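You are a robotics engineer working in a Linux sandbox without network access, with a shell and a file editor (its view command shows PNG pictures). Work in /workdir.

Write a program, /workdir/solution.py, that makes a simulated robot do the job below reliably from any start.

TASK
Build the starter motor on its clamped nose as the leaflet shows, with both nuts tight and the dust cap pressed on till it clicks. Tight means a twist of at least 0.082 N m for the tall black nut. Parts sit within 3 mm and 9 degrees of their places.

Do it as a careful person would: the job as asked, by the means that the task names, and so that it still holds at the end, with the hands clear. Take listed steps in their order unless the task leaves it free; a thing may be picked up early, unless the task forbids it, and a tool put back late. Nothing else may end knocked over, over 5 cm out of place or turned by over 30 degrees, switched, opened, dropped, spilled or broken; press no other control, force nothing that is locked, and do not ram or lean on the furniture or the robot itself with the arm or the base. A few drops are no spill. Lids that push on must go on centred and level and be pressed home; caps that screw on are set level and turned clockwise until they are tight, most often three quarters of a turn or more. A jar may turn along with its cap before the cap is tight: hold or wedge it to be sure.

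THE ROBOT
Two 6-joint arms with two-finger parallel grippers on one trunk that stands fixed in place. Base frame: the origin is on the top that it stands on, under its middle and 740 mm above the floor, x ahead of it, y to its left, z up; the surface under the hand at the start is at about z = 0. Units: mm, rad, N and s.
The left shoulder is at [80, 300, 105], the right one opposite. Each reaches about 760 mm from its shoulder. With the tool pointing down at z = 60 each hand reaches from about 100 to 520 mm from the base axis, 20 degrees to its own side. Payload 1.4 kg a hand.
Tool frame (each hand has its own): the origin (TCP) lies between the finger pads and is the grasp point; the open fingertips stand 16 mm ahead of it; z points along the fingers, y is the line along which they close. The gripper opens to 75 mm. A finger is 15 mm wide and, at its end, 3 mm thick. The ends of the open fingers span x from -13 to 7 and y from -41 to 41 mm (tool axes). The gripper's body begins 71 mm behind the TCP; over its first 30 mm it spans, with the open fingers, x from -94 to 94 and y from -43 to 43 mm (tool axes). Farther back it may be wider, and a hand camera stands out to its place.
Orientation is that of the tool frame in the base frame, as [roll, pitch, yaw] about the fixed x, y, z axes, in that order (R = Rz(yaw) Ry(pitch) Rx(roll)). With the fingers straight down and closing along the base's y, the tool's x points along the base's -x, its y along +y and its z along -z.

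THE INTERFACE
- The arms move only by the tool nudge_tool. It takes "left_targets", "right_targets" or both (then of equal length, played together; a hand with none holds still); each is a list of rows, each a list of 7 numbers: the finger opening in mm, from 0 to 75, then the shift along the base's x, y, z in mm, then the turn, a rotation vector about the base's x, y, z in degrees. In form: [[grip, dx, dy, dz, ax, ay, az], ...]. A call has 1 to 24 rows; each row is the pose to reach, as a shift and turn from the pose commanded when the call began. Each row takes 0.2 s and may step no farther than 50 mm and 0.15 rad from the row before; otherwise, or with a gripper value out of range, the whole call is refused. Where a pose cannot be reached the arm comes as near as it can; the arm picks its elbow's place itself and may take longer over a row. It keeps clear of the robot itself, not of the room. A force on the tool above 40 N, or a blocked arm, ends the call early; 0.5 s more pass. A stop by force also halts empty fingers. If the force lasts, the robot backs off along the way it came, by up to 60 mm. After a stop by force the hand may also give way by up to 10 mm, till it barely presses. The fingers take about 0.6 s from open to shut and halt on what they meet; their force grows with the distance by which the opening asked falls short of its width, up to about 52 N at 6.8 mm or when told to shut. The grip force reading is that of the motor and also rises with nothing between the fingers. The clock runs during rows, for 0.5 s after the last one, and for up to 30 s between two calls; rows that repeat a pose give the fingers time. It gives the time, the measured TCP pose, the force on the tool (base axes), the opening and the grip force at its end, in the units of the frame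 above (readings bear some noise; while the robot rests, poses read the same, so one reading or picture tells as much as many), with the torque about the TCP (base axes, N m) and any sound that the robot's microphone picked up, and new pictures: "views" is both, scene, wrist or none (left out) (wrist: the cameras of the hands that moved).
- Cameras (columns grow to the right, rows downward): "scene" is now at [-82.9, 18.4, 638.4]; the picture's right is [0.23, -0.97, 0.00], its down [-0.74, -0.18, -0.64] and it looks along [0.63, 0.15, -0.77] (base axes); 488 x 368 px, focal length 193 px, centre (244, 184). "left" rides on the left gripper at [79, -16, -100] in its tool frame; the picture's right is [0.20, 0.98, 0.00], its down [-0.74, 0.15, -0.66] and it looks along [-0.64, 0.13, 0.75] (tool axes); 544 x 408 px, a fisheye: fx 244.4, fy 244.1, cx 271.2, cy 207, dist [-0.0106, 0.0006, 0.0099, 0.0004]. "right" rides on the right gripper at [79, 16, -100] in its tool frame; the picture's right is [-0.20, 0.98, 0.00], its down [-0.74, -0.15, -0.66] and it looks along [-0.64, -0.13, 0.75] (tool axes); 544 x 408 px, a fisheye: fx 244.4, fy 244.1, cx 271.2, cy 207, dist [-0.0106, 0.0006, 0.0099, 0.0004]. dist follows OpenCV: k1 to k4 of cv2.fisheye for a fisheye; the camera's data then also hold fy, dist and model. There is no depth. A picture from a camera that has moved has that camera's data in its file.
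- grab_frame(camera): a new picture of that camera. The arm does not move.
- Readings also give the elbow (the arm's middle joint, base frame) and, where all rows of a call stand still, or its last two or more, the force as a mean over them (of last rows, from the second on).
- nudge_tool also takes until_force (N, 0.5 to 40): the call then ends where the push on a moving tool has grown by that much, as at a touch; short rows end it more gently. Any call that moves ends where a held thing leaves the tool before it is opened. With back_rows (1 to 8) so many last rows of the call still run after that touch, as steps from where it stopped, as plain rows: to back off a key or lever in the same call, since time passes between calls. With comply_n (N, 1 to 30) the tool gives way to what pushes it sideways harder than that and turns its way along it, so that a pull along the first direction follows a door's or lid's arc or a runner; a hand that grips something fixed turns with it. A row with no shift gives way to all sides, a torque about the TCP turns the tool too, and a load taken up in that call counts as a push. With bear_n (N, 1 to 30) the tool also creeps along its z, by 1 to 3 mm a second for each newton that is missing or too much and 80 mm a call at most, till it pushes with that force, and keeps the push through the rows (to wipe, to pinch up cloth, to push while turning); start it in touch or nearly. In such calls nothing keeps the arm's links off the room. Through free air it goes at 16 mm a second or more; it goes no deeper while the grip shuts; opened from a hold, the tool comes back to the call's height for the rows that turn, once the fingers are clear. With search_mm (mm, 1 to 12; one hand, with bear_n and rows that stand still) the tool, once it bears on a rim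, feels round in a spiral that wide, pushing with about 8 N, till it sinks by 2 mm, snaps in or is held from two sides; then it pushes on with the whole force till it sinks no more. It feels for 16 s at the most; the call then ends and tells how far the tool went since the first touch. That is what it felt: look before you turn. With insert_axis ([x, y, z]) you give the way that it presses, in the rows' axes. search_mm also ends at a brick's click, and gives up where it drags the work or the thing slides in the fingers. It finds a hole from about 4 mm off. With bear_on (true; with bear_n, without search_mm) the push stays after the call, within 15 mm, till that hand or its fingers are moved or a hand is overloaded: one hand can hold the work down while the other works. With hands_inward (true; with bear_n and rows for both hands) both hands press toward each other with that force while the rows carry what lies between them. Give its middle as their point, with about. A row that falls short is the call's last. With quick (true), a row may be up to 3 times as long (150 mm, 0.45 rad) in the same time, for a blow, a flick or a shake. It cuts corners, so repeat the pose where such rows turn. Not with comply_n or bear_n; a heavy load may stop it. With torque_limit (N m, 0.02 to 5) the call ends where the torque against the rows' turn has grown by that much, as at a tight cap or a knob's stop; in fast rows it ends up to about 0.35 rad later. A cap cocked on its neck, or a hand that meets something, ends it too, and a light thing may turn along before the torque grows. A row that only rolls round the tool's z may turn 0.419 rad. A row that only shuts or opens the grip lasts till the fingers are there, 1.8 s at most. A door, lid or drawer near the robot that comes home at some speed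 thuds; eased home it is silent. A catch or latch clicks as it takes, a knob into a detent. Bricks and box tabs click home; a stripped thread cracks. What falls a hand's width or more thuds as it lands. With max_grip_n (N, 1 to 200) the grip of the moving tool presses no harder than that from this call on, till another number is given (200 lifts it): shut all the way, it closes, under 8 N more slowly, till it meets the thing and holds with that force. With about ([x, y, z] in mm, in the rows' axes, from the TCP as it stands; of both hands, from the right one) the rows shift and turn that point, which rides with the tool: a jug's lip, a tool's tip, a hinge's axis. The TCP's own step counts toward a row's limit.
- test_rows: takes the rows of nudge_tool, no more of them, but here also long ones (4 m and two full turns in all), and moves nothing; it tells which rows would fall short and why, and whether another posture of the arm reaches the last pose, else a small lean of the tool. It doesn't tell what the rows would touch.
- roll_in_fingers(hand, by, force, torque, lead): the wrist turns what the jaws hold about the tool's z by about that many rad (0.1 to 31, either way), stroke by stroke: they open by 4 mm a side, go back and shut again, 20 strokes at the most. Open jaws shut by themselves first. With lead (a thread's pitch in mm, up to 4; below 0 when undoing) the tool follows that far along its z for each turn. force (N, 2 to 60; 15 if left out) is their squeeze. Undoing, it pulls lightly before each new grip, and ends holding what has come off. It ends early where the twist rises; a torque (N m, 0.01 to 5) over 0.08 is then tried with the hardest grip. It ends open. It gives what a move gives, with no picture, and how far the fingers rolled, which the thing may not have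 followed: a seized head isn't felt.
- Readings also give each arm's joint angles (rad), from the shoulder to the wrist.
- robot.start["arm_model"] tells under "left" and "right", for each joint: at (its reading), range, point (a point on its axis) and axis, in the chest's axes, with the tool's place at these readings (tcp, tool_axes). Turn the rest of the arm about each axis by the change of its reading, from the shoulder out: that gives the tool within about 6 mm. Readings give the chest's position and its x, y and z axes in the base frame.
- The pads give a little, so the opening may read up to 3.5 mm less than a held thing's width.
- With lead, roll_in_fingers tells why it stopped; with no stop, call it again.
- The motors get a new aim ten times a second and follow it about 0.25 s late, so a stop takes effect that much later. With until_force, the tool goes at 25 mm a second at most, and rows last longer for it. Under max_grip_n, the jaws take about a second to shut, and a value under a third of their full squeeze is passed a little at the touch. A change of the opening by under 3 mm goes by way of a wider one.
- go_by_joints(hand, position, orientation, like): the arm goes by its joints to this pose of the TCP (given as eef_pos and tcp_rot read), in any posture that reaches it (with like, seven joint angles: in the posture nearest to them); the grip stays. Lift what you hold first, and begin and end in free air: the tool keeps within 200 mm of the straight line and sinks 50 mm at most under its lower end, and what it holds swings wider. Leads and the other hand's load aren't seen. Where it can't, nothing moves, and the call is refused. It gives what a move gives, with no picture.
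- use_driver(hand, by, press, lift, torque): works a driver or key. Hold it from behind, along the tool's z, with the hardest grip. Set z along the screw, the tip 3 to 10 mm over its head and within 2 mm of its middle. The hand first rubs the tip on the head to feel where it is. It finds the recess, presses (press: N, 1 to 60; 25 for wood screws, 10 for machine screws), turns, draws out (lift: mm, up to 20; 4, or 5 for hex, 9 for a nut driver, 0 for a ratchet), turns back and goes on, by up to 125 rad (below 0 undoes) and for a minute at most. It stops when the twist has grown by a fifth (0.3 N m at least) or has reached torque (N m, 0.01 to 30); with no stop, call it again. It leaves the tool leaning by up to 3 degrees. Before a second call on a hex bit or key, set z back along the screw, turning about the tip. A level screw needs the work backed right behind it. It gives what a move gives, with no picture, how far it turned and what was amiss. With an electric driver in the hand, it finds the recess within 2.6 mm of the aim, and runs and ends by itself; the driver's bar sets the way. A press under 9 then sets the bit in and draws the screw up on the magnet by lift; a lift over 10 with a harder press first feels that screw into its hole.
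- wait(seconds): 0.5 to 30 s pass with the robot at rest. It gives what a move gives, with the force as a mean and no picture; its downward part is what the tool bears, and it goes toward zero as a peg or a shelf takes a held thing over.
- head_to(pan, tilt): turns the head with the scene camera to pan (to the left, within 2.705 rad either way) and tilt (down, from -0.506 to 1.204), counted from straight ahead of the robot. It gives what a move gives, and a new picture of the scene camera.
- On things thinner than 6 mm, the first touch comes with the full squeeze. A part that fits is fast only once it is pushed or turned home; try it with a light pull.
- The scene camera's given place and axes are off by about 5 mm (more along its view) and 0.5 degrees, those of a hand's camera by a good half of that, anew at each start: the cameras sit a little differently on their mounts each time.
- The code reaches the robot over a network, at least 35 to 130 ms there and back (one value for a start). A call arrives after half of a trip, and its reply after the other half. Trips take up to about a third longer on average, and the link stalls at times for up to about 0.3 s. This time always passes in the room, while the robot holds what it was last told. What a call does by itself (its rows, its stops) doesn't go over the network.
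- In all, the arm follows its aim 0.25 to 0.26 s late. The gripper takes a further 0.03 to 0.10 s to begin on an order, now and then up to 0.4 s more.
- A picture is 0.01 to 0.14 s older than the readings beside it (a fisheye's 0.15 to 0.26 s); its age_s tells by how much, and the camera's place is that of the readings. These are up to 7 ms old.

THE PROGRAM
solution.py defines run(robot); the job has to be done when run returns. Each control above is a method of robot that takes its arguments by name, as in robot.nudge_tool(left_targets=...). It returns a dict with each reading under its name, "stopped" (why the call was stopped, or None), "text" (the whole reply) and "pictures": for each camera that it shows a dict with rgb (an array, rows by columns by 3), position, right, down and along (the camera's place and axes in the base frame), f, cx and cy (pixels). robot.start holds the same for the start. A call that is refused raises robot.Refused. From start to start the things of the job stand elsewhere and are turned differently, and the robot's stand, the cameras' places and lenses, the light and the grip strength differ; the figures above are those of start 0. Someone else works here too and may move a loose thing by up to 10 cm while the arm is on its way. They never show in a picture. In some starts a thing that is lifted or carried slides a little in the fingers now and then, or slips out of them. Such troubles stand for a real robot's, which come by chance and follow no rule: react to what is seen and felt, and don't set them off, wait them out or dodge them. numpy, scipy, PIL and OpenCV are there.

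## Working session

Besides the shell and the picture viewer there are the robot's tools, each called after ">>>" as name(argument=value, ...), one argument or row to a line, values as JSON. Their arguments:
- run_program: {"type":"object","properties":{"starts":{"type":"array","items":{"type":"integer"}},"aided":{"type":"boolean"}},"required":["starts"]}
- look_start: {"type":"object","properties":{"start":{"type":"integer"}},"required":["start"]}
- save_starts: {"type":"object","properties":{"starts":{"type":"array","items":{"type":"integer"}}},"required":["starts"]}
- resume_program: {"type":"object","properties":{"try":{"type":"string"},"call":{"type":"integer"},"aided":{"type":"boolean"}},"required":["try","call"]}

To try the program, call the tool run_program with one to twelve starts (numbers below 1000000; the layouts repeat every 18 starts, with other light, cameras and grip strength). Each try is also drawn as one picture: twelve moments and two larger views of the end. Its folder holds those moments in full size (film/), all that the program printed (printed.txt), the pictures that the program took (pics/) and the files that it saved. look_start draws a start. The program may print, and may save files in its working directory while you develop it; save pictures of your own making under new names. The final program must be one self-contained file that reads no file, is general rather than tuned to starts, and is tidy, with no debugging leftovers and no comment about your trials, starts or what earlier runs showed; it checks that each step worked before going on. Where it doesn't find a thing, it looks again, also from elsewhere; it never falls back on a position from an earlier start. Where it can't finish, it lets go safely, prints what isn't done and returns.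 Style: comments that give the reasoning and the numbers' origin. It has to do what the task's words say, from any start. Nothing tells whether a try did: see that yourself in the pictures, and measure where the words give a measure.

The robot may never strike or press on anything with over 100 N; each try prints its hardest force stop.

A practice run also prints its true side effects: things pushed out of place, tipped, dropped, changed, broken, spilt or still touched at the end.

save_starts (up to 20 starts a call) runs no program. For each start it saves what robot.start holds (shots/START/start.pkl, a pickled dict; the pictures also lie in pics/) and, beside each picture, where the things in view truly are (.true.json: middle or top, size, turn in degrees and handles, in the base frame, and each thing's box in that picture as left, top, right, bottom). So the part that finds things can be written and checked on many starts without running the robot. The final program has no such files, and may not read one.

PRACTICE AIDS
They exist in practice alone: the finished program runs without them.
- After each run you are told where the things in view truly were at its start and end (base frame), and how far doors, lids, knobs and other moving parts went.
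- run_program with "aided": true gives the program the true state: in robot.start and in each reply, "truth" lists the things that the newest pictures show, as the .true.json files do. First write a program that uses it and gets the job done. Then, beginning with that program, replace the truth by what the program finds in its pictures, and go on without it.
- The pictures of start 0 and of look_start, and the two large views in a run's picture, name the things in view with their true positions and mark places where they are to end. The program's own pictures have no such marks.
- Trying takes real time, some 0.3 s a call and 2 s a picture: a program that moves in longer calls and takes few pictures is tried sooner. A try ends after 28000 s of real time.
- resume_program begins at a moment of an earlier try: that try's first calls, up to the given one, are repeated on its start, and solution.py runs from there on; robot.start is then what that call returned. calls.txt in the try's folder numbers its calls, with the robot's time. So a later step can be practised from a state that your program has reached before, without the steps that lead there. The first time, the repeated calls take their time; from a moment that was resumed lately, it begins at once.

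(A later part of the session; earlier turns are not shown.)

```bash
cd /workdir/dev && cat src/e_fit.py src/f_find.py
```

```text
# ---------------------------------------------------------------------------------------------
# Fitting outlines to pictures
# ---------------------------------------------------------------------------------------------
def unhidden(points, eye, solids, pose):
    """Which of the points the eye sees past some solids."""
    points, eye = apply(inverse(pose), points), apply(inverse(pose), eye)
    sight = unit(points - eye)
    seen = np.ones(len(points), bool)
    for solid in solids:
        middle, size = (solid.low + solid.high) / 2, length(solid.high - solid.low) / 2
        near = np.flatnonzero(seen & ((sight @ (middle - eye)) ** 2 > length(middle - eye) ** 2 - size ** 2))
        if len(near):
            seen[near] = ~solid.hides(points[near], eye)
    return seen


def in_sight(view, points, things):
    """Which of the points show in the view, a good millimetre clear of the fingers' outline."""
    pixels = view.project(points)
    seen = (length(pixels - view.lens.centre) < view.rgb.shape[1] / 2 - 8) & (
        abs(pixels[:, Y] - len(view.rgb) / 2) < len(view.rgb) / 2 - 4)
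    for side in (-1.2, 1.2):
        seen[seen] = unhidden(points[seen], view.eye, view.hand, view.tool @ shift(0.6, side, 0.6))
    for thing in things:
        seen[seen] = unhidden(points[seen], view.eye, thing.kind.prisms, thing.pose)
    return seen


def visible_edges(view, things, others):
    points, directions = [], []
    for thing in things:
        for prism in thing.kind.prisms:
            at, along = prism.edges(apply(inverse(thing.pose), view.eye))
            points.append(apply(thing.pose, at))
            directions.append(along @ thing.pose[:3, :3].T)
    points, directions = np.vstack(points), np.vstack(directions)
    seen = in_sight(view, points, [*things, *others])
    return points[seen], directions[seen]


def picture_normals(view, points, directions):
    pixels = view.project(points)
    return pixels, unit(view.project(points + 0.01 * directions) - pixels)[..., ::-1] * (1, -1)


def scan(things, views, shifts, others=(), own_only=False):
    """How well the things' outlines lie on edges (1 at best) for each of these shifts. With
    own_only, what runs within three pixels of the others' outlines is left out."""
    total, count = np.zeros(len(shifts)), 5
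    for view in views:
        points, directions = visible_edges(view, things, others)
        keep = np.arange(len(points)) % (1 + len(points) // 400) == 0
        if own_only:
            keep &= KDTree(view.project(visible_edges(view, others, ())[0])).query(view.project(points))[0] > 3
        points, directions = points[keep], directions[keep]
        if len(points):
            pixels, normals = picture_normals(view, points, directions)
            across, down = normals.T
            # Lines that fall together in the picture count as one.
            weights = 1 / KDTree(pixels).query_ball_point(pixels, 2, return_length=True)
            field = sample(np.float32(view.edges), view.project(points + shifts[:, None])) / 100
            total += (field[..., 0] * (across ** 2 - down ** 2) + field[..., 1] * 2 * across * down) @ weights
            count += weights.sum()
    return total / count


def best_pose(kind, poses, views, shifts, others, tolls=0.0):
    """Of these poses under these shifts, the one that scores best after its toll."""
    scores = np.array([scan([Thing(kind, pose)], views, shifts, others) for pose in poses])
    i, j = np.unravel_index((scores - tolls).argmax(), scores.shape)
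    return shift(*shifts[j]) @ poses[i]


def score(things, views, others, own_only=False):
    return scan(things, views, np.zeros((1, 3)), others, own_only)[0]


def disc(radius, step):
    """A square grid of level shifts within a radius, the nearest first."""
    line = step * np.arange(-int(radius / step), int(radius / step) + 1)
    shifts = np.array(block(line, line, [0.0]))
    return shifts[np.argsort(length(shifts), kind="stable")][:np.sum(length(shifts) <= radius + 1e-6)]


def nearest_edges(image, pixels, normals, window):
    """How far along each normal the most likely edge lies, and its contrast."""
    steps = np.arange(-window - 1, window + 1.01, 0.5)
    profiles = sample(image, pixels[:, None] + normals[:, None] * steps[:, None], cv2.INTER_CUBIC)
    slopes = length(profiles[:, 2:] - profiles[:, :-2])
    before, here, after = slopes[:, :-2], slopes[:, 1:-1], slopes[:, 2:]
    merit = np.sqrt(here) * (here >= before) * (here >= after) * np.exp(-(steps[2:-2] / window) ** 2)
    best = np.arange(len(pixels)), merit.argmax(1)
    fraction = (before - after)[best] / ((before + after - 2 * here)[best] - 1e-6) / 4
    return steps[2:-2][best[1]] + fraction.clip(-0.5, 0.5), here[best] * (merit[best] > 0)


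def fit(things, views, centre, freedom, others=(), start=(0, 0, 0), windows=(3, 2.5, 2, 1.5, 1.5)):
    """The rigid move that lays the things' outlines on the pictures' edges.

    The columns of freedom are the shifts and turns about the centre that count as one sigma.
    The search begins at the shift start."""
    def move_by(step):
        return about(centre, from_vector(step))

    step = np.r_[start, 0, 0, 0]
    begun = [Thing(thing.kind, move_by(step) @ thing.pose) for thing in things]
    outlines = [(view, np.float32(view.rgb), *visible_edges(view, begun, others)) for view in views]
    for window in windows:
        rows = [np.zeros((0, 8))]
        move = move_by(step) @ shift(*-np.array(start))
        for view, image, points, directions in outlines:
            if len(points):
                points = apply(move, points)
                pixels, normals = picture_normals(view, points, directions @ move[:3, :3].T)
                by_shift = ((view.project(points[:, None] + 0.01 * np.eye(3)) - pixels[:, None])
                            @ normals[..., None])[..., 0] / 0.01
                slopes = np.c_[by_shift, np.cross(points - centre - step[:3], by_shift)]
                offsets, contrast = nearest_edges(image, pixels, normals, window)
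                rows.append(np.c_[slopes, offsets + slopes @ step, contrast])
        rows = np.vstack(rows)
        slopes, offsets, contrast = rows[:, :6], rows[:, 6], rows[:, 7]
        for _ in range(3):
            misses = (offsets - slopes @ step) / (0.4 * window)
            weights = contrast / np.hypot(contrast, 15) / (1 + misses ** 2)
            system = slopes @ freedom * weights[:, None]
            step = freedom @ np.linalg.solve(system.T @ system + np.eye(freedom.shape[1]),
                                             system.T @ (offsets * weights))
    return move_by(step)


def settle(thing, views, radius, others, any_turn):
    """Moves a thing that rests on the bench to where, nearby, it fits the views best."""
    nearest = min(length(view.eye - thing.middle) for view in views)
    shifts = disc(radius, nearest / 220)
    upright = tilt_of(thing.pose) < 0.1
    period = 2 * np.pi / max(1, thing.kind.symmetry if upright else 1)
    turnable = thing.kind.symmetry or not upright
    count = int(np.ceil(period * thing.kind.size * 50 / nearest + 2)) if any_turn and turnable else 1
    turns = about(apply(thing.pose, thing.kind.mark), turn(Z, np.arange(count) * period / count))
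    thing.pose = best_pose(thing.kind, turns @ thing.pose, views, shifts, others)
    for _ in range(2):
        freedom = np.diag([3, 3, 0, 0, 0, 0.3 * bool(turnable)])
        thing.pose = fit([thing], views, thing.middle, freedom, others, windows=(2.5, 2, 1.5)) @ thing.pose


# ---------------------------------------------------------------------------------------------
# Finding the parts, and whatever else stands on the bench
# ---------------------------------------------------------------------------------------------
# A part's likeness is mostly 0.35 to 0.8, and down to 0.2 where it is far off or half hidden; that
# of other things is mostly under 0.15, and up to 0.35 for some parts of the other kit. Whatever is
# found is looked at again from close by before it is touched.
LIKELY, FOUND, CERTAIN = 0.15, 0.2, 0.45


def footprints(things, cell, margin):
    mask = np.zeros(map_grid(cell).shape[:2], np.uint8)
    for thing in things:
        cells = (thing.corners[:, :2] - MAP_LOW) / cell
        cv2.fillConvexPoly(mask, cv2.convexHull(cells[:, ::-1].astype(np.int32)), 1)
    return grown(mask, int(np.ceil(margin / cell)))


def support(spot, things):
    """The height of what a part at this spot rests on: the nose's foot, the holder or the bench."""
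    tops = [thing.kind.prisms[0].top for thing in things
            if thing.kind in (NOSE, HOLDER) and thing.distance([*spot[:2], 1]) < 0]
    return max(tops, default=0)


def paint_share(thing, views, others, glow=0.0):
    kind = thing.kind
    inner = apply(thing.pose, 0.75 * kind.skin[::1 + len(kind.skin) // 150] + 0.25 * kind.mark)
    shown = [kind.painted(sample(np.float32(view.tones), view.project(inner)[None]), glow)
             [0, in_sight(view, inner, others)] for view in views]
    shown = np.concatenate(shown)
    return shown.sum() / (len(shown) + 1)


def clear_views(thing, views, others):
    """The four nearest views in which little of the thing is hidden."""
    kind = thing.kind
    probes = apply(thing.pose, (kind.skin[::1 + len(kind.skin) // 12] + kind.mark) / 2)
    nearest = sorted(views, key=lambda view: length(view.eye - thing.middle))
    return list(itertools.islice((view for view in nearest if in_sight(view, probes, others).mean() > 0.7), 4))


def likeness(thing, views, others):
    """Settles the thing on the pictures and tells how well outline and colour agree with them."""
    kind = thing.kind
    settle(thing, views, 1 + kind.size / 2.7, others, any_turn=True)
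    return score([thing], views, others) / kind.clarity * min(1, paint_share(thing, views, others) / kind.share) ** 2


def prop_up(thing, views, others):
    """Tilts a wide part that has dropped, if it clearly fits better with one side up on something."""
    views = clear_views(Thing(thing.kind, shift(z=12) @ thing.pose), views, others)
    best = score([thing], views, others) + 0.1
    level = shift(z=support(thing.middle, others) - thing.pose[Z, 3]) @ thing.pose
    for tilt in disc(0.3, 0.2):
        rise = length(tilt) * thing.kind.radius * 0.7
        trial = Thing(thing.kind, about(level[:3, 3], from_vector([0, 0, rise, *tilt])) @ level)
        for _ in range(3):
            trial.pose = fit([trial], views, trial.middle, np.diag([3, 3, 3, 0.2, 0.2, 0.2]),
                             windows=(5, 4, 3, 2, 1.5)) @ trial.pose
        merit = score([trial], views, others)
        if merit > best:
            best, thing.pose = merit, trial.pose


def shows(thing, view, others):
    """Whether a close view bears the thing out. From so low down, bare metal has no colour of its
    own, and beside the motor's copper and brass all else looks warmer."""
    kind = thing.kind
    return score([thing], [view], others) > FOUND * kind.clarity and (
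        kind in BARE_METAL or paint_share(thing, [view], others, glow=0.12) > 0.13)


def colour_spots(kind, views, z, allowed):
    """Where the views agree on a patch of the part's colour and size at this height, best first."""
    cell = 2 if kind.radius < 15 else 6
    votes, weights = 0, 0.05
    for view in views:
        pixels, grain = view.ground_pixels(cell, z)
        weight = sample(view.clear, pixels, cv2.INTER_NEAREST) / grain ** 2
        votes = votes + weight * sample(np.float32(kind.painted(view.tones)), pixels)
        weights = weights + weight
    radius = np.sqrt(ConvexHull(kind.hull[:, :2]).volume / np.pi) / cell
    line = np.arange(-int(1.6 * radius), int(1.6 * radius) + 1)
    out = np.hypot(line, line[:, None]) / radius
    inside, around = out <= 1, (out > 1.15) & (out < 1.6)
    patch = cv2.filter2D(votes / weights, -1, inside / inside.sum() - around / around.sum()) * allowed
    peaks = np.argwhere((patch == cv2.dilate(patch, np.uint8(inside))) & (patch > 0.25 * kind.share))
    return MAP_LOW + (peaks[np.argsort(-patch[tuple(peaks.T)])] + 0.5) * cell


def find(kind, count, views, known, strangers=(), dropped=False):
    """Up to so many parts of a kind that aren't among the known things, of which the nose is first.

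    It takes a clearer likeness at the points given as strangers, which lie on other things, and
    far from the nose: its own parts are laid out round it, those of the other kit farther off."""
    cell = 2 if kind.radius < 15 else 6
    taken = footprints([thing for thing in known if thing.kind.paint and thing.kind not in (NOSE, HOLDER)], cell, 2)
    mounts = (abs(abs(map_grid(cell)[..., :2]) - SHOULDER[:2]) < (60, 110)).all(2)      # with their bolts
    allowed = ~taken & ~mounts & (length(map_grid(cell) - known[0].middle) < 600 if known else True)
    found = {}
    for rest in kind.rests(dropped):
        for spot in colour_spots(kind, views, apply(rest, kind.mark)[Z], allowed)[:count + 11]:
            thing = Thing(kind, shift(*spot, support(spot, known)) @ rest)
            others = [other for other in known if length(other.middle - thing.middle) < 3 * other.kind.size]
            clear = clear_views(thing, views, others)
            merit = likeness(thing, clear, others) if clear else 0
            merit -= 0.2 * (length(np.reshape(strangers, (-1, 3))[:, :2] - spot) < 10).any()
            merit -= 0.12 * bool(known and length(spot - known[0].middle[:2]) > 430)
            rivals = [other for other in found if length(other.middle - thing.middle) < 1.3 * kind.size]
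            if merit > max([LIKELY] + [found[other] for other in rivals]):
                found = {thing: merit, **{other: found[other] for other in found if other not in rivals}}
            if sum(merit > CERTAIN for merit in found.values()) >= count:
                return sorted(found, key=found.get)[-count:]
    return sorted(found, key=found.get)[-count:]


def clutter(views, known):
    """Points on whatever else stands on the bench, such as the leaflets, the other kit and the
    arms' posts, and points where it is bare.

    Space is free where views see the bench through it. The wooden racks are low, so above them
    wood counts as bench. Beyond the bench's edge nothing stands."""
    cell = 6
    low = [np.float32(view.bench) for view in views]
    high = [np.float32(view.bench | grown(HOLDER.painted(view.tones), 2)) for view in views]
    points, filled = [], None
    for z in (0, 5, 10, 20, *range(30, 300, 15)):
        free, seen = 0, 0.3
        for view, bench in zip(views, low if z < 10 else high):
            pixels, grain = view.ground_pixels(cell, z)
            free = free + sample(bench, pixels) / grain
            seen = seen + sample(view.clear, pixels, cv2.INTER_NEAREST) / grain
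        if filled is None:
            top = np.zeros(free.shape, np.uint8)
            cv2.fillConvexPoly(top, cv2.convexHull(np.argwhere(grown(free > 0.5 * seen, -2))[:, ::-1]), 1)
            by_robot = length(abs(map_grid(cell)[..., :2]) - SHOULDER[:2]) < 130
            filled = grown(top, -1) & ~footprints(known, cell, 5) & ~by_robot
            bare = map_grid(cell)[grown(free > 0.5 * seen, -2) & grown(top, -12)]
        filled &= grown(grown(free < 0.12 * seen, 1), -1)
        points.append(map_grid(cell, z)[filled & ~grown(filled, -1)])
    posts = [Prism([(*SHOULDER[:2] * (1, side), 40)], 0, 140).skin() for side in (1, -1)]
    return np.vstack(points[1:] + posts), bare
```

```bash
cd /workdir/dev && cat src/g_arm.py src/h_plan.py
```

```text
# ---------------------------------------------------------------------------------------------
# Moving an arm
# ---------------------------------------------------------------------------------------------
PARK = np.array([0.3, -0.75, 1.75, 1.3, 0, 0])      # the left arm, folded back over its own side
JOINT_RESERVE = 0.04    # the commands lie up to 0.02 rad from the readings and must stay in range


class Trouble(Exception):
    """A step went wrong; another try may work."""


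class GiveUp(Exception):
    """The job can't be finished."""


class Arm:
    """One arm: its readings turned into the map's frame, its moves and its camera."""

    def __init__(self, robot, side):
        self.robot, self.side, self.reply = robot, side, robot.start
        self.model = ArmModel(side, inverse(self.read_pose) @ camera_pose(robot.start["pictures"][side]))
        self.mirror = np.ones(6) if side == "left" else np.array([-1, 1, 1, 1, -1, -1])
        self.aim = self.read_pose       # what it would read at rest if nothing were in its way
        self.grip = 75.0                # the opening last asked for
        self.held = None                # the thing in the fingers, in tool axes
        self.width = 0.0                # how wide it is between them
        self.first_sight = None         # the first view in which it sat there as it does now
        self.correction = np.eye(4)     # what the last picture of the motor added to the model
        self.tint = None
        self.snapped = False            # whether a snap was heard since it last took something
        self.barred = []                # tool poses that bring the robot too near itself
        self.neighbour = None           # points on the other arm, which is parked while this one works

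    def reading(self, name):
        return self.reply[f"{self.side}_{name}"]

    @property
    def gap(self):
        return self.reading("finger_gap")

    @property
    def gripping(self):
        """Whether the fingers are on what they closed on; their pads give by up to 3.5 mm."""
        return -4.5 < self.gap - self.width < 2

    @property
    def read_pose(self):
        roll, pitch, yaw = self.reading("tcp_rot")
        return shift(*self.reading("eef_pos")) @ turn(Z, yaw) @ turn(Y, pitch) @ turn(X, roll)

    @property
    def joints(self):
        return self.model.true_joints(solve_joints(self.model.nominal_base, self.read_pose))

    @property
    def pose(self):
        return self.correction @ chain(self.model.base(), self.joints)[6]

    @property
    def load(self):
        """The held thing in the map's frame."""
        return Thing(self.held.kind, self.pose @ self.held.pose)

    def solve(self, pose):
        return solve_joints(self.model.base(), pose)

    def limits(self):
        """The joints' usable range. It is their readings that are limited."""
        offsets = self.model.errors[ArmModel.OFFSET]
        return JOINT_MIN + offsets + JOINT_RESERVE, JOINT_MAX + offsets - JOINT_RESERVE

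    def margin(self, joints):
        low, high = self.limits()
        return np.nan_to_num(np.minimum(joints - low, high - joints).min(-1), nan=-1.0)

    def look(self):
        view = View(self.robot.grab_frame(camera=self.side)["pictures"][self.side], self.model, self.gap)
        view.pose = self.correction @ view.pose
        if self.tint is not None:
            view.find_bench(self.tint)
        return view

    def targets(self, aims, grip):
        """A row to each of the poses, which are given as read. A turn may go on past 180 degrees."""
        rows = np.insert(difference(np.array(aims), self.aim) / np.repeat([1, DEG], 3), 0, grip, 1)
        for before, row in zip(rows[:, 4:], rows[1:, 4:]):
            row -= 360 * unit(row) * (length(row - before) > 180)
        return {f"{self.side}_targets": rows.tolist()}

    def send(self, aims, **options):
        """Runs the rows; tells why they were stopped, if they were."""
        for first in range(0, len(aims), 24):
            some = aims[first:first + 24]
            self.reply = self.robot.nudge_tool(**self.targets(some, self.grip), **options)
            self.snapped |= any(sound in str(self.reply.get("heard")) for sound in ("snap", "click"))
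            short = "out of reach" in self.reply["text"]
            self.aim = self.read_pose if self.reply["stopped"] or short or "bear_n" in options else some[-1]
            if short:
                raise Trouble(f"the {self.side} arm fell short")
            if self.reply["stopped"]:
                return self.reply["stopped"]
        return None

    def as_read(self, joints):
        if np.isnan(joints).any():
            raise Trouble(f"a place is beyond the {self.side} arm")
        return chain(self.model.nominal_base, self.model.read_joints(joints))[6]

    def line(self, poses, speed, turn_rate=0.4):
        """Rows that lead straight from pose to pose, at so many mm and rad a second."""
        aims = [self.aim]
        for pose in poses:
            way = difference(self.as_read(self.solve(inverse(self.correction) @ pose)), aims[-1])
            count = 1 + int(max(length(way[:3]) / speed, length(way[3:]) / turn_rate) / 0.2)
            aims += [moved(aims[-1], way * (i + 1) / count) for i in range(count)]
        return aims[1:]

    def glide(self, aims, share):
        """A move through free air. Friction and the load leave the hand some millimetres off;
        the share of that which would come again the next time is allowed for."""
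        stopped = self.send(aims + aims[-1:] * 2)
        if stopped:
            raise Trouble(stopped.split(" (the")[0].split(";")[0])
        self.aim = moved(self.aim, share * difference(self.read_pose, self.aim))

    def slide(self, *poses):
        aims = self.line(poses, 60)
        self.glide(aims, 0.5)
        if self.read_pose[Z, 3] > aims[-1][Z, 3] + 2.5:     # it may have come to rest on something
            self.aim = shift(z=1) @ aims[-1]

    def reach(self, pose):
        for _ in range(5):
            self.slide(pose)
            if (abs(difference(pose, self.pose)[:3]) < (1.2, 1.2, 0.8)).all():
                break

    def push(self, pose, **options):
        """A slow move that may meet something. The arm gives way at 2.3 N a millimetre."""
        aims = self.line([pose], 25)
        return self.send(aims + aims[-1:] * 2, **options)

        self.grip = float(np.clip(opening, 0, 75))
        self.send([self.aim] * 2)

    def close_on(self, width):
        self.width = width
        self.set_grip(width - 10)

    def check_grip(self):
        if not self.gripping:
            raise Trouble(f"the {self.held.kind.name} has left the fingers")

    def parked_skin(self):
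        """Points a good way round its links and its hand when it is parked."""
        frames = chain(self.model.base(), PARK * self.mirror)
        corners = np.vstack([frames[1:5, :3, 3], apply(frames[6], [[-60, 0, -100], [60, 0, -100], [0, 0, -20]])])
        spine = np.linspace(corners[:-1], corners[1:], 8).reshape(-1, 1, 3)
        return (spine + 60 * unit(np.array(block(*[(-1, 0, 1)] * 3)))).reshape(-1, 3)

    def clearance(self, joints, points, gap, held=None):
        """How near the hand, what it holds and the forearm come to the points, at each posture.
        What is farther back than the fingers counts as a little larger, and keeps off the bench too."""
        solids = hand_solids(gap, self.model.nominal_mount)
        body = np.vstack([solid.corners for solid in solids[2:]])
        points = np.vstack([points, self.neighbour])
        result = []
        for frames in chain(self.model.base(), joints):
            tool = frames[6]
            near = points[length(points - apply(tool, [0, 0, -110])) < 260]
            local = apply(inverse(tool), near)
            distances = [solid.distance(local) - spare for solid, spare in zip(solids, (0, 0, 1, 5, 5))]
            distances.append(apply(tool, body)[:, Z] - 5)
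            if held:
                distances.append(held.distance(local))
            for end, start in frames[[[2, 3], [3, 4]], :3, 3]:      # links, some 35 mm in radius
                along = ((near - start) @ (end - start) / length(end - start) ** 2).clip(0, 1)
                distances.append(length(near - start - np.outer(along, end - start)) - 42)
            result.append(np.concatenate(distances).min())
        return np.array(result)

    def raised(self, joints, height):
        """The posture with the tool at least that high. Where the wrist's range ends, it leans."""
        pose = chain(self.model.base(), joints)[6]
        lifted = self.solve(shift(z=max(0, height - pose[Z, 3])) @ pose)
        if np.isnan(lifted).any():
            return joints - (0, max(0, height - pose[Z, 3]) / 500, 0, 0, 0, 0)
        return lifted.clip(*self.limits())

    def path(self, corners):
        """Postures from corner to corner, each within a row's reach of the one before."""
        path = []
        for start, end in zip(corners, corners[1:]):
            tools = chain(self.model.base(), np.linspace(start, end, 21))[:, 6]
            steps = difference(tools[1:], tools[:-1])
            rows = 20 * max(length(steps[:, :3]).max() / 36, length(steps[:, 3:]).max() / 0.13)
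            path += list(np.linspace(start, end, 1 + int(np.ceil(rows - 1e-3)))[1:])
        return np.array(path or corners[-1:])

    def routes(self, goal, points):
        """Ways to a posture: first those that keep well clear of the points, from the lowest up."""
        start = self.joints
        ends = chain(self.model.base(), np.array([start, goal]))[:, 6, :3, 3]
        narrow = []
        for drawn_in, height in itertools.product((False, True), (0, 90, 140, 190, 230, 280)):
            corners = [start, self.raised(start, height), self.raised(goal, height), goal]
            if drawn_in:
                corners[2:2] = [np.r_[joints[0], (joints[1:4] + PARK[1:4]) / 2, joints[4:]]
                                for joints in corners[1:3]]
            path = self.path(corners)
            probes = np.vstack(np.linspace(np.vstack([start, path[:-1]]), path, 4)[1:])
            tools = chain(self.model.base(), probes)[:, 6]
            bulk = np.vstack([[0, 0, 16], *([self.held.bulk] if self.held else [])])
            room = np.minimum(self.clearance(probes, points, max(self.grip, self.gap), self.held),
                              (tools[:, Z, :3] @ bulk.T).min(1) + tools[:, Z, 3])
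            # The arm cuts corners by up to 15 mm at speed, but begins and ends exactly.
            spare = (room - np.minimum(20, length(tools[:, None, :3, 3] - ends).min(1) / 4)).min()
            if spare > 0:
                yield path
            else:
                narrow.append((0.2 * len(narrow) - spare, path))
        yield from (path for _, path in sorted(narrow, key=lambda way: way[0]))

    def allows(self, postures, grip=0):
        """Whether the robot, which keeps clear of itself, would go through these."""
        aims = [self.as_read(joints) for joints in postures[::-1 - len(postures) // 25][::-1]]
        return "fall short" not in self.robot.test_rows(**self.targets(aims, max(grip, self.grip)))["text"]

    def travel(self, goal, points):
        self.correction = np.eye(4)
        path = next(filter(self.allows, self.routes(goal, points)), None)
        if path is None:
            raise Trouble(f"the {self.side} arm finds no way")
        self.glide([self.as_read(joints) for joints in path], 0.7)

    def bars(self, tools):
        """Which of the tool poses are much like one that is barred."""
        return np.any([length(difference(tools, pose) / np.repeat([10, 0.1], 3)) < 1 for pose in self.barred], 0)

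    def may_go(self, high, low, grip):
        """Whether the hand may come down from one pose to the other, with room to either side."""
        around = shift(*disc(6, 6).T)
        postures = [*np.linspace(self.joints, self.solve(high), 8)[1:-1],
                    *self.solve(around @ high), *self.solve(around @ low)]
        return self.allows([joints for joints in postures if self.margin(joints) > -0.01], grip)


# ---------------------------------------------------------------------------------------------
# The leaflet's steps, and how to hold each part
# ---------------------------------------------------------------------------------------------
HOVER = 30      # from this high over its grasp the hand looks at a part
APPROACH = 12   # from this high over the first thing that a part can meet it looks at the motor
PECK = 4        # a try goes from so far over a rim to so far under it; a miss presses with 9 N
THREAD = 6.0    # a nut slides down its stud till it is this high over its washer


class Step:
    """One part and its place.

    seat:   its pose on the nose
    rim:    how high over the seat it is when it has to slip onto or into something
    width:  its width between the fingers, and tip: how high up it their ends come
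    leans:  the hand's leans that suit it, in degrees, the best first
    let_go: how high over the seat it is let go, where the hand can't follow it down
    above:  how high over the seat it has to pass something else on its way to the rim
    swerve: how far outward it keeps till it is nearly down at the rim"""

    def __init__(self, kind, seat, rim, width, tip, leans=(25, 32, 18, 40, 10), let_go=0.0, above=0, swerve=0):
        self.kind, self.seat, self.rim, self.width, self.tip = kind, seat, rim, width, tip
        self.leans, self.let_go, self.swerve = leans, let_go, swerve
        self.lookout = rim + APPROACH + 8 * (kind is BRUSH)      # the shaft would hide a brush
        self.arrival = max(self.lookout, above + APPROACH)
        self.flanged = kind.radius > STUD
        self.opening = min(75, max(width, 12) + 12)
        self.releasing = width + 4

    def grasp(self, lean, heading, tip):
        """The tool's pose on the part, whose axis passes amid what the pads cover of it."""
        hand = hand_pose(0, lean * DEG)
        if not -40 < lean < 50:
            grip = min(tip + 5.5, self.kind.height - 3)
            return turn(Z, heading * DEG) @ shift(z=grip) @ hand @ shift(z=-12)
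        # The finger's lowest corner dips so far into the part's outline; its end is 12 mm wide.
        dip, slope = min(6, self.kind.prisms[0].top - tip) if tip < 10 else 6, np.tan(abs(lean) * DEG)
        behind = (min(12 * np.cos(lean * DEG), dip / (slope + 1e-9)) - dip * slope) / 2 - 0.7
        side = 1 if lean >= 0 else -1
        return turn(Z, heading * DEG) @ shift(-side * behind, 0, tip) @ hand @ shift(-6 * side, 0, -16)

    def grasps(self, fallen, rough):
        """Each grasp with what speaks against it.

        The fingers keep off the ears of a flange. A part that has fallen over is taken at a slant,
        and so can be turned upright; a thin one that is off its rack, by the fingers' very ends.
        Rough grasps will do to move a part about on the bench."""
        leans, headings, tip = self.leans, (0, 15, -15, 28, -28) if self.flanged else (0,), self.tip
        if fallen and self.kind.rack:
            leans, tip = (18, 10, 25, 32) + (0, -12, 40, -24) * rough, 0
        elif fallen:
            leans = (50, 57) * (rough or self.kind is ARMATURE) + (70, 90, -90, -70, 115, -57, -50) * rough
        elif rough:
            leans = (25, 32, 18, 40, 10, 47, 0, -12, -24, -33)
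        if rough and self.kind is BRUSH:
            headings = (0, 90)
        return [(0.15 * rank + abs(np.sin(2 * heading * DEG)) / 3, self.grasp(lean, heading, tip))
                for rank, lean in enumerate(leans) for heading in headings]


# The heights follow from the parts' sizes: the studs end at 144, the armature's shaft at 140,
# its commutator at 119 and its core at 92. A brush slides down the commutator into its holder.
# With the large bearing, the hand goes so deep that it clears the studs only at these few leans.
STEEP = (18, 25, 10, 32, 40)    # from higher up, a flat part's place shows better
STEPS = [
    Step(LARGE_BEARING, shift(z=48), rim=5, width=26, tip=5.5, leans=(15, 13, -24, -18), let_go=1),
    Step(GASKET, shift(z=50), rim=94, width=56.2, tip=-4, let_go=30),
    Step(ARMATURE, shift(z=33), rim=25, width=37.4, tip=42),
    Step(CAN, shift(z=52), rim=39.7, width=54, tip=36, above=88),
    Step(PLATE, shift(z=102), rim=42, width=57.2, tip=-0.5),
    *(Step(BRUSH, turn(Z, angle) @ shift(15.9, 0, 105), rim=6, width=7.8, tip=9,
           leans=(18, 25, 10, 32, 3), swerve=6) for angle in BRUSH_ANGLES),
    Step(RED_WASHER, shift(z=120), rim=20, width=17.8, tip=-4, leans=STEEP, let_go=7),
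    Step(COVER, shift(z=105), rim=20, width=57, tip=7, above=35),
    Step(SMALL_BEARING, shift(z=128), rim=12, width=22, tip=2.5, let_go=1),
    *(Step(WASHER, shift(x, 0, 128), rim=16, width=16.7, tip=-4, leans=STEEP, let_go=7) for x in (STUD, -STUD)),
    *(Step(NUT, shift(x, 0, 130 + THREAD), rim=14 - THREAD, width=12, tip=3) for x in (STUD, -STUD)),
    Step(CAP, shift(z=128), rim=9, width=32.8, tip=4),
]

# A way to carry a thing. The hand, open by gap, comes down from the pose hover and takes it at the
# pose pick; in closing, the jaws turn it by skew. Later it comes down from the pose arrival to the
# pose place. That is at the thing's seat, unless a stopover is given. In a sweep the hand doesn't
# take the thing, but pushes it along the bench from the one pose to the other.
Plan = namedtuple("Plan", "cost step arm grasp thing gap skew hover pick arrival place stopover sweep",
                  defaults=[None] * 9)


def cheapest_first(plans):
    return sorted((plan for plan in plans if plan.cost < np.inf), key=lambda plan: plan.cost)


def finger_height(tools, gap):
    """The height of the fingers' lowest corner."""
    return tools[..., Z, 3] + 16 * tools[..., Z, Z] - abs(tools[..., Z, :2]) @ (6, gap / 2)


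def tool_poses(thing, grasp, gap):
    """The tool's pose for each turn in which the thing looks the same, kept out of the bench."""
    count = thing.kind.symmetry or 24
    tools = thing.pose @ turn(Z, np.arange(count) * 2 * np.pi / count) @ grasp
    return shift(z=np.maximum(0, -finger_height(tools, gap))) @ tools


def easiest(plan, thing, lead_in, gap, points):
    """The tool pose on the thing to which the arm can best come down the lead-in, and its cost."""
    tools = tool_poses(thing, plan.grasp, gap)
    low, high = plan.arm.solve(tools), plan.arm.solve(lead_in @ tools)
    margin = np.minimum(plan.arm.margin(low), plan.arm.margin(high))
    askew = abs(tools[:, Z, Y])
    costs = 0.02 / (abs(margin) + 0.01) + 0.2 * low[:, 4] ** 2 + 0.1 * low[:, 5] ** 2 + 4 * askew
    body = tools[:, :2] @ np.c_[block((-94, 60), (-44, 44), [-90]), np.ones(4)].T
    costs += 0.02 * (110 - length(abs(body.swapaxes(1, 2)) - SHOULDER[:2]).min(1)).clip(0)      # near a post
    costs[(margin < 0) | (askew > 0.3) | (tools[:, Z, Z] > 0) | plan.arm.bars(tools)] = np.inf
    best = np.inf, tools[0]
    for i in np.argsort(costs):
        if costs[i] >= best[0]:
            break
        room = plan.arm.clearance(np.array([low[i], high[i]]), points, gap).min()
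        cost = costs[i] + 4 / (min(abs(room), 10) + 1) - 4 / 11
        if room > 0 and cost < best[0]:
            best = cost, tools[i]
    return best


def with_pick(plans, thing, points):
    """Those of the plans whose hand can get at the thing."""
    skews = [(0, np.eye(4))]
    if thing.lying and thing.kind is not ARMATURE:      # either end may be the top
        skews.append((0, turn(X, np.pi)))
    elif thing.kind in (BRUSH, NUT):        # the jaws square these up
        skews += [(0.8, turn(Z, 0.4)), (0.8, turn(Z, -0.4))]
    found = []
    for plan, (risk, skew) in itertools.product(plans, skews):
        for toll, gap in ((0, plan.step.opening), (2, plan.step.opening - 7)):
            cost, pick = easiest(plan, thing.turned(skew), shift(z=HOVER), gap, points)
            if cost < np.inf:
                cost += plan.cost + toll + risk
                found.append(plan._replace(cost=cost, thing=thing, gap=gap, skew=skew,
                                           hover=shift(z=HOVER) @ pick, pick=pick))
                break
    return cheapest_first(found)


def with_seat(plans, nose, points):
    """Those of the plans whose hand can bring its part home. The fingertips may land beside it."""
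    found = []
    for plan in plans:
        step = plan.step
        low, high = nose.pose @ step.seat @ shift([0, step.swerve], 0, [step.let_go, step.arrival])
        local = apply(inverse(low), points)
        landing = (length(local[:, :2]) < step.kind.radius + 18) & (local[:, Z] < step.tip + 1)
        cost, place = easiest(plan, Thing(step.kind, low), high @ inverse(low), step.releasing, points[~landing])
        found.append(plan._replace(cost=plan.cost + cost, arrival=high @ inverse(low) @ place, place=place))
    return cheapest_first(found)


def with_stopover(plans, stopover, points):
    """Those of the plans whose hand can put its part down like this."""
    found = []
    for plan in plans:
        cost, place = easiest(plan, stopover, shift(z=HOVER), plan.step.opening, points)
        found.append(plan._replace(cost=plan.cost + cost, arrival=shift(z=HOVER) @ place, place=place,
                                   stopover=stopover))
    return cheapest_first(found)


def ways_out(thing, points, bare):
    """Level shifts, the shortest first, that bring a thing onto the bare bench with room for the
    fingers all round it. On the way it meets nothing but what it lies on or against already."""
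    shadow = Solid([(*corner[:2], z) for corner in thing.corners for z in (-50, 400)])
    points = points[length((points - thing.middle)[:, :2]) < thing.kind.size + 120]
    apart = points[(shadow.distance(points) > 2) & (points[:, Z] > thing.bottom + 2 * thing.askew + 0.5)]
    for distance in (30, 50, 70, 90):
        ways = distance * turn(Z, np.arange(16) * np.pi / 8)[:, :3, X]
        rooms = np.array([shadow.distance(points - way).min(initial=100) for way in ways])
        for way in ways[np.argsort(-rooms)[:np.sum(rooms > 15)]]:
            if length((bare - thing.middle - way)[:, :2]).min() < 30 and all(
                    (shadow.distance(apart - share * way) > 0).all() for share in np.linspace(0.1, 0.9, 7)):
                yield way


def sweeps(thing, step, arms, points, bare):
    """Plans to push a thing out into the open with the shut fingers, from within its bore or from
    behind it. If they can't reach the bench there, they may yet pass over a rack's base."""
    if thing.bottom > 45 or thing.racked and thing.kind is not GASKET:      # on the motor or on a peg
        return
    bore = max([0] + [radius for *_, radius in thing.kind.prisms[0].holes])
    lift, gap = shift(z=HOVER), 1
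    for way in ways_out(thing, points, bare):
        starts = [bore - 10] * (bore > 10) + [((thing.corners - thing.middle) @ unit(way)).min() - 10]
        for start, tip, lean, arm in itertools.product(starts, (0, max(7, thing.bottom)), (10, 25), arms):
            spot = Thing(PEG, shift(*(thing.middle + start * unit(way))[:2]))       # round: any heading will do
            plan = Plan(0, step, arm, shift(z=tip) @ hand_pose(0, lean * DEG) @ shift(-6, 0, -16))
            cost, pick = easiest(plan, spot, lift, gap, np.vstack([points, thing.bulk]))
            tools = shift(*np.linspace(0, way + 10 * unit(way), 12).T) @ pick
            joints = arm.solve(np.array([*tools, lift @ tools[-1]]))
            if cost < np.inf and arm.margin(joints).min() > 0 and arm.clearance(joints, points, gap).min() > 0:
                yield plan._replace(cost=cost + 0.1 * tip + 0.01 * length(way), thing=thing, gap=gap, sweep=True,
                                    hover=lift @ pick, pick=pick, arrival=lift @ tools[-1],
                                    place=shift(z=-tip * (tip < 15)) @ tools[-1])
```

```bash
cd /workdir/dev && cat src/i_fit.py src/j_nut.py
```

```text
# ---------------------------------------------------------------------------------------------
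# Putting a held part in its place
# ---------------------------------------------------------------------------------------------
def held_edges(held, view, others=()):
    return visible_edges(view, [Thing(held.kind, view.tool @ held.pose)], others)[0]


def has_moved(pixels, before, after):
    """Whether the edges at these pixels show elsewhere than they did, by half a pixel or more."""
    near = np.zeros(before.clear.shape, bool)
    near[tuple(pixels.round().astype(int).T[::-1])] = True
    patch = np.float32(before.edges * grown(near, 2)[..., None])[8:-8, 8:-8]
    scores = cv2.matchTemplate(np.float32(after.edges), patch, cv2.TM_CCORR)
    return scores.argmax() != scores.size // 2


def sight_load(arm, views, motor=()):
    """Measures how the part sits in the fingers.

    It stands still in the views while the background changes. They tell little of its distance,
    which at first follows from the height at which it was taken. It may then slide or turn between
    the pads or swing about them; that is believed only if its outline clearly fits better so."""
    views = [view for view in views if 2 * len(held_edges(arm.held, view, motor)) > len(held_edges(arm.held, view))]
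    if not views:
        return
    fresh, last = arm.first_sight is None, views[-1]
    pixels = last.project(held_edges(arm.held, last, motor))
    views = [view for view in [arm.first_sight] + views[:-1] if view and not has_moved(pixels, view, last)] + [last]
    stirred, arm.first_sight = arm.first_sight is not views[0], views[0]
    for view in views:
        view.pose = last.pose
    kind, tool = arm.held.kind, last.tool
    pose, pads, axes = tool @ arm.held.pose, apply(tool, [0, 0, 13]), turn(Z, yaw_of(tool))
    lever = max(30, length(pose[:3, 3] - pads))

    def refined(start, doubt):      # the doubt is ahead, across and up, then about those
        freedom = np.kron(np.eye(2), axes[:3, :3]) * doubt * (1, 1, 1, 1, 30 / lever, bool(kind.symmetry))
        end = fit([Thing(kind, start)], views, pads, freedom) @ start
        return score([Thing(kind, end)], views, ()), end

    def searched(axis, most, slant, doubt):
        angles = np.linspace(-most, most, 1 + 2 * int(1.5 * most * kind.size))
        shifts = apply(axes @ turn(Y, slant) @ turn(X, (axis == Y) * np.pi / 2), disc(6, 0.5))
        return refined(best_pose(kind, about(pads, axes @ turn(axis, angles) @ axes.T) @ pose, views, shifts, (),
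                                 0.01 * length(shifts) + 0.3 * abs(angles)[:, None]), doubt)

    changed = [searched(Y, 0.6 * stirred, 0, (0.7, 0.5, 0.7, 0.01, 0.03 if stirred else 0.01, 0.02))]
    if fresh or stirred and kind.radius > STUD:
        # Where a small round part shows farther ahead than expected, it mostly sits higher instead.
        slant = 0.9 if kind.size < 12 and kind is not BRUSH else 0.25
        changed.append(searched(Z, 0.25 * (kind.radius > STUD), slant, (1.3, 1.3, 0.5, 0.01, 0.02, 0.05)))
    kept = changed.pop() if fresh else refined(pose, (0.1, 0.2, 0.1, 0.003, 0.01, 0.005))
    best = max(changed, key=lambda result: result[0])
    merit, pose = best if best[0] > max(kept[0] + 0.02 + 1 / kind.size, LIKELY) else kept
    arm.held.pose = inverse(tool) @ pose
    if stirred and motor and merit < LIKELY and kind is not BRUSH:     # that hardly shows against the motor
        raise Trouble(f"the {kind.name} has shifted in the fingers")


def sight_motor(arm, motor, focus):
    """Takes a view and corrects its place, and the arm's, by where the motor shows in it.

    One view tells little of the tilt, so the turn found before fades lest its errors add up."""
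    error = difference(arm.correction, np.eye(4))
    arm.correction = about(focus, from_vector(error * np.repeat([0, -0.3], 3))) @ arm.correction
    view = arm.look()
    loads = [Thing(arm.held.kind, view.tool @ arm.held.pose)] if arm.held else []
    shifts = disc(4, 0.5)
    start = shifts[scan(motor, [view], shifts, loads).argmax()]
    move = fit(motor, [view], focus, np.diag([1.5, 1.5, 1, 0.003, 0.003, 0.006]), loads, start)
    view.pose = inverse(move) @ view.pose
    arm.correction = view.tool @ inverse(arm.pose) @ arm.correction
    return view


class Fitting:
    """The held part's way from over the motor into its seat."""

    def __init__(self, arm, step, motor):
        self.arm, self.step, self.motor = arm, step, motor
        self.seat = motor[0].pose @ step.seat
        self.aside = np.zeros(3)        # how far beside the seat the next try aims

    @property
    def offset(self):
        return inverse(self.seat) @ self.arm.load.pose

    @property
    def height(self):
        return self.offset[Z, 3]

    @property
    def stray(self):
        """How far beside its seat the part is."""
        return (self.arm.load.pose - self.seat)[:3, 3] * (1, 1, 0)

    @property
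    def yaw(self):
        """The nearest turn in which the part fits."""
        yaw = yaw_of(self.offset)
        return np.pi * round(yaw / np.pi) if self.step.kind.symmetry == 2 else yaw

    def over(self, height, outward=0):
        """The hand's pose that has the part square over its seat."""
        part = self.seat @ shift(outward, 0, height) @ turn(Z, self.yaw)
        return shift(*self.aside) @ part @ inverse(self.arm.held.pose)

    def onward(self, height):
        """The same once the motor guides the part: only the fingers are kept on the axis."""
        grip = np.array([0, 0, self.step.tip + 4])
        return shift(*apply(self.seat, grip + (0, 0, height)) - apply(self.arm.load.pose, grip)) @ self.arm.pose

    def sight(self):
        self.arm.check_grip()
        return sight_motor(self.arm, self.motor, self.arm.load.pose[:3, 3])

    def line_up(self):
        rim = self.step.rim
        if abs(self.height - self.step.lookout) > 4:
            if self.height < rim + 2:
                self.arm.slide(shift(z=PECK) @ self.arm.pose)
            self.arm.slide(self.over(self.step.lookout, self.step.swerve))
        upper = self.sight()
        self.arm.slide(self.over(rim + PECK, self.step.swerve), self.over(rim + PECK))
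        sight_load(self.arm, [upper, self.sight()], self.motor)
        for _ in range(2):
            if length(self.stray - self.aside) > 1 or abs(self.height - rim - PECK) > 2.5:
                self.arm.slide(self.over(rim + PECK))
                self.sight()

    def trust(self, view, known, doubt):
        """Moves the part along the camera's line of sight toward what is known of its place: that
        it lies off by so much ahead or upward."""
        ray = unit(self.arm.load.middle - view.eye)
        slope = ray @ unit(known)
        depth = -length(known) * slope / (slope ** 2 + (doubt * self.step.kind.size / 15) ** 2)
        self.arm.held.pose = inverse(self.arm.pose) @ shift(*ray * np.clip(depth, -3, 3)) @ self.arm.load.pose

    def on_rim(self, view):
        """Takes note that the part rests on the rim, unless it is plainly higher up."""
        if self.height < self.step.rim + PECK:
            self.trust(view, np.array([0, 0, self.height - self.step.rim]), 0.4)

    def peck(self):
        """Tells whether the part seems to have got past the rim."""
        rim = self.step.rim
        self.arm.push(self.over(rim - PECK))
        view = self.sight()
        if -PECK / 2 < self.height - rim < 0 and length(self.stray) < 2.5:     # the arm may just lag
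            self.arm.push(self.onward(rim - PECK - 1.5))
            view = self.sight()
        if self.height > rim - PECK / 2:
            self.on_rim(view)
            return False
        if length(self.stray) > 4:
            return False
        self.trust(view, self.stray, 0.7)
        return True

    def sink(self, attempt):
        """Slides it down. Where it caught before, it is eased and tried toward another side."""
        goal = self.step.let_go or -3
        aside = shift(*apply(turn(Z, 2.4 * attempt), [1.5 * (attempt > 0), 0, 0]))
        if attempt:
            self.arm.push(aside @ self.onward(self.height + 2))
        if self.height > goal + 9:
            self.arm.push(aside @ self.onward(max(goal, 1)), until_force=9)
        self.arm.push(aside @ self.onward(max(goal, self.height - 4.5)))
        return self.sight()

    def is_home(self, sinkings):
        """The cap stops short till it is pressed, and so do fingers that land beside their part."""
        short = self.step.kind is CAP or self.step.let_go and sinkings > 1
        return self.height < self.step.let_go + (4 if short else 1.8) and length(self.stray) < 3.5

    def insert(self):
        """Tries till the part is home; about two tries in three get in. The hand tends to drift
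        alike on each way down, which most tries allow for. Later ones vary the way in which the
        camera errs most: along the line of sight, or sideways for a brush, which the commutator
        guides lengthwise. A thin part gets more tries, since it is hard to take up again."""
        step, drift = self.step, np.zeros(3)
        trials = [(0, 1), (0, 1), (0, 1), (-1, 1), (1, 1), (0, 0), (-1, 0), (1, 0), (-2, 1), (2, 0), (-2, 0), (2, 1)]
        for trial, share in trials * (3 if step.kind.rack else 1):
            if step.kind is BRUSH:
                self.aside = self.seat[:3, Y] * (0.6 * trial - share * drift @ self.seat[:3, Y])
            else:
                self.aside = trial * unit(self.arm.pose[:3, X] * (-1, -1, 0)) - share * drift
            self.line_up()
            before = self.arm.pose
            if not self.peck():
                drift = (0.5 * drift + 0.5 * (self.arm.pose - before)[:3, 3] * (1, 1, 0)).clip(-1.5, 1.5)
                continue
            for attempt in range(6):
                view = self.sink(attempt)
                if self.is_home(attempt + 1):
                    return
                if length(self.stray) > 5:
                    break
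                if attempt and self.height > max(step.rim - PECK, 0.6 * step.rim):
                    self.on_rim(view)
                    break
        raise Trouble(f"the {step.kind.name} won't go in")

    def press_home(self):
        """Presses harder and harder, up to about 30 N, till the snap is heard."""
        for depth in range(4, 26, 3):
            if self.arm.snapped:
                return
            self.arm.push(self.onward(-depth))
        if not self.arm.snapped:
            raise Trouble(f"the {self.step.kind.name} didn't click")

    def release(self):
        """Lets go and gives the part as it should now sit."""
        part = Thing(self.step.kind, self.seat @ turn(Z, self.yaw))
        if self.step.kind is CAP:
            self.arm.push(self.onward(-1))
        self.arm.set_grip(self.step.releasing)
        self.arm.held = None
        self.back_off(shift(z=15) @ self.arm.pose)
        return part

    def back_off(self, pose):
        """Up first, then over. If the move is cut short, the hand can still look from where it is."""
        rise = (pose - self.arm.pose)[Z, 3]
        corner = [shift(z=max(0, rise)) @ self.arm.pose] * bool(length((pose - self.arm.pose)[:2, 3]) > 3)
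        with suppress(Trouble):
            self.arm.slide(*corner, pose)

    def lookouts(self, part):
        """Poses from which the camera looks down on the part by 35 degrees or more."""
        here = self.arm.pose
        sight = (here @ self.arm.model.mount())[:3, 3] - part.middle
        rise = 0.7 * length(sight[:2]) - sight[Z]
        poses = [shift(z=max(rise, 20)) @ here] * bool(rise > 10) + [here]
        poses += list(shift(*np.outer([40, -40], here[:3, Y]).T) @ shift(z=max(rise, 170 - here[Z, 3])) @ here)
        return [pose for pose in poses if pose is here or self.arm.margin(self.arm.solve(pose)) > 0]

    def inspect(self, part):
        """Gives the part itself if it shows in its seat; else where it has caught, if anywhere.

        What was let go over its seat may hang a little: the next part will push it down."""
        kind, rim = part.kind, self.step.rim
        shifts = np.vstack([np.outer(np.arange(-1, rim + 2, 0.5), (0, 0, 1)), disc(1.5, 0.5),
                            disc(1.5, 0.5) + (0, 0, 0.7), disc(10, 0.7) + (0, 0, rim - 2), disc(10, 0.7) + (0, 0, rim)])
        for pose in self.lookouts(part):
            if length(difference(pose, self.arm.pose)) > 3:
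                self.back_off(pose)
            view = sight_motor(self.arm, self.motor + [part], part.middle)
            seen = Thing(kind, best_pose(kind, [part.pose], [view], shifts, self.motor, 0.08 * (length(shifts) > 2.5)))
            there = shows(seen, view, self.motor)
            if kind in BARE_METAL:      # the cover's bare ear has much the outline of a washer
                there &= score([seen], [view], self.motor, own_only=True) > LIKELY
            if there and (seen.pose - part.pose)[Z, 3] < max(2, self.step.let_go):
                return part
        return seen if there else None


# ---------------------------------------------------------------------------------------------
# Turning a nut
# ---------------------------------------------------------------------------------------------
PITCH = 1.0             # the studs are M6
STROKE = 120 * DEG      # two flats of the hexagon, and nearly all that the wrist allows
NOTCH = 8 * DEG         # turned so far on its washer, a nut's twist grows by up to 0.04 N m
TIGHT = 0.165           # N m: twice what is asked, since the reading is good to about 0.03 only


class Screwing:
    """The tool can't point straight down as high up as the nuts, so the wrist alone can't turn
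    them. The leaning hand circles about the stud instead, stroke by stroke."""

    def __init__(self, arm, step, nut, lean, motor, points):
        self.arm, self.step, self.nut = arm, step, nut
        self.others = [thing for thing in motor if thing is not nut]
        self.grasp = step.grasp(lean, 0, step.tip)
        self.stud = apply(motor[0].pose @ step.seat, [0, 0, -THREAD])
        self.friction = None        # the twist that is read with open fingers, by heading
        self.sightings = []         # how much higher than reckoned the nut showed
        away = self.stud - arm.model.base()[:3, 3]
        self.heading = np.arctan2(away[Y], away[X])
        swings = np.linspace(-STROKE / 2, STROKE / 2, 25)
        joints = arm.solve(self.hand(self.heading + swings, 10))
        usable = arm.margin(joints) > 0
        usable[usable] = arm.clearance(joints[usable], points, step.opening) > 0
        self.swing = abs(swings[~usable]).min(initial=STROKE / 2 + 5 * DEG) - 5 * DEG
        self.first, self.last = self.heading + self.swing, self.heading - self.swing

    @property
    def height(self):
        return self.nut.pose[Z, 3] - self.stud[Z]

    def hand(self, heading, rise=0.0):
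        return shift(*self.stud) @ shift(z=max(0, self.height) + rise) @ turn(Z, heading) @ self.grasp

    def circle(self, end, rise):
        headings = np.linspace(self.heading, end, 2 + int(abs(end - self.heading) / 0.13))
        aims = self.arm.line(self.hand(headings, rise), 200, 0.7)
        stopped = self.arm.send(aims + aims[-1:])
        if stopped:
            raise Trouble(f"a stroke was stopped: {stopped}")
        self.heading = end

    def sight(self):
        """Corrects the nut's reckoned height where three pictures running say that it lags."""
        view = sight_motor(self.arm, self.others, self.stud)
        rises = np.outer(np.arange(-1, THREAD + 3, 0.25) - self.height, (0, 0, 1))
        self.sightings.append((best_pose(NUT, [self.nut.pose], [view], rises, self.others) - self.nut.pose)[Z, 3])
        if len(self.sightings) > 2 and min(self.sightings[-3:]) > 1:
            self.nut.pose = shift(z=min(self.sightings[-3:]) - 0.5) @ self.nut.pose
            self.sightings = []

    def take_hold(self):
        """Grips the nut by its flats, as far counter-clockwise as the hand gets."""
        self.circle(self.first + 0.02 - (self.first + 0.02 - yaw_of(self.nut.pose)) % (60 * DEG), 0)
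        self.sight()
        if length(difference(self.hand(self.heading), self.arm.pose)[:3]) > 1.5:
            self.arm.slide(self.hand(self.heading))
        self.arm.close_on(self.step.width)
        if not self.arm.gripping:
            raise Trouble("the fingers missed a nut")
        if self.arm.gap > self.step.width:      # they are on its corners
            self.nut.pose = self.nut.pose @ turn(Z, 25 * DEG)
            self.arm.set_grip(self.step.opening)
            return False
        return True

    def turn_to(self, heading):
        """Turns it with a light push, so that the thread takes; gives the twist that is read."""
        angle = heading - self.heading
        self.circle(heading, -2 if self.height > 3 else -1)
        self.nut.pose = self.nut.pose @ turn(Z, angle) @ shift(z=PITCH * angle / (2 * np.pi))
        return self.twist()

    def twist(self):
        lever = (self.arm.pose[:3, 3] - self.stud) / 1000
        return self.arm.reading("wrist_torque")[Z] + np.cross(lever, self.arm.reading("wrist_force"))[Z]

    def notches(self):
        return np.linspace(self.heading, self.last, 2 + int((self.heading - self.last) / NOTCH - 0.1))[1:]

    def run_down(self):
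        """Turns the nut till it is just short of its washer."""
        for _ in range(int(3 * THREAD / PITCH * np.pi / self.swing)):
            if self.height < 0.6:
                return
            if self.take_hold():
                self.turn_to(self.last)
                self.arm.set_grip(self.step.opening)
        raise Trouble("a nut doesn't take its thread")

    def learn_friction(self):
        """The joints' friction shows as a twist too. A stroke with open fingers tells how much."""
        self.circle(self.first, 0)
        headings, twists = self.notches(), []
        for heading in headings:
            self.circle(heading, 0)
            twists.append(self.twist())
        self.friction = np.polynomial.Polynomial.fit(headings[1:], twists[1:], 2)

    def steady_twist(self):
        twists = [self.twist()]
        for _ in range(4):
            self.arm.send([self.arm.aim])
            twists.append(self.twist())
        return np.mean(twists) - self.friction(self.heading)

    def tighten(self):
        """Turns it notch by notch till it is tight, and gives the twist. The nut prises the jaws
        apart before it slips between them, which takes well over TIGHT unless the grip is weak."""
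        if self.friction is None:
            self.learn_friction()
        for _ in range(10):
            if self.take_hold():
                gap = self.arm.gap
                for heading in self.notches():
                    if self.turn_to(heading) - self.friction(heading) > TIGHT - 0.05 or self.arm.gap > gap + 0.6:
                        twist = self.steady_twist()
                        if twist > TIGHT or self.arm.gap > gap + 0.6:
                            break
                else:
                    twist = 0
                self.arm.set_grip(self.step.opening)
                if twist > 0.75 * TIGHT:
                    return twist
        raise Trouble("a nut doesn't get tight")
```

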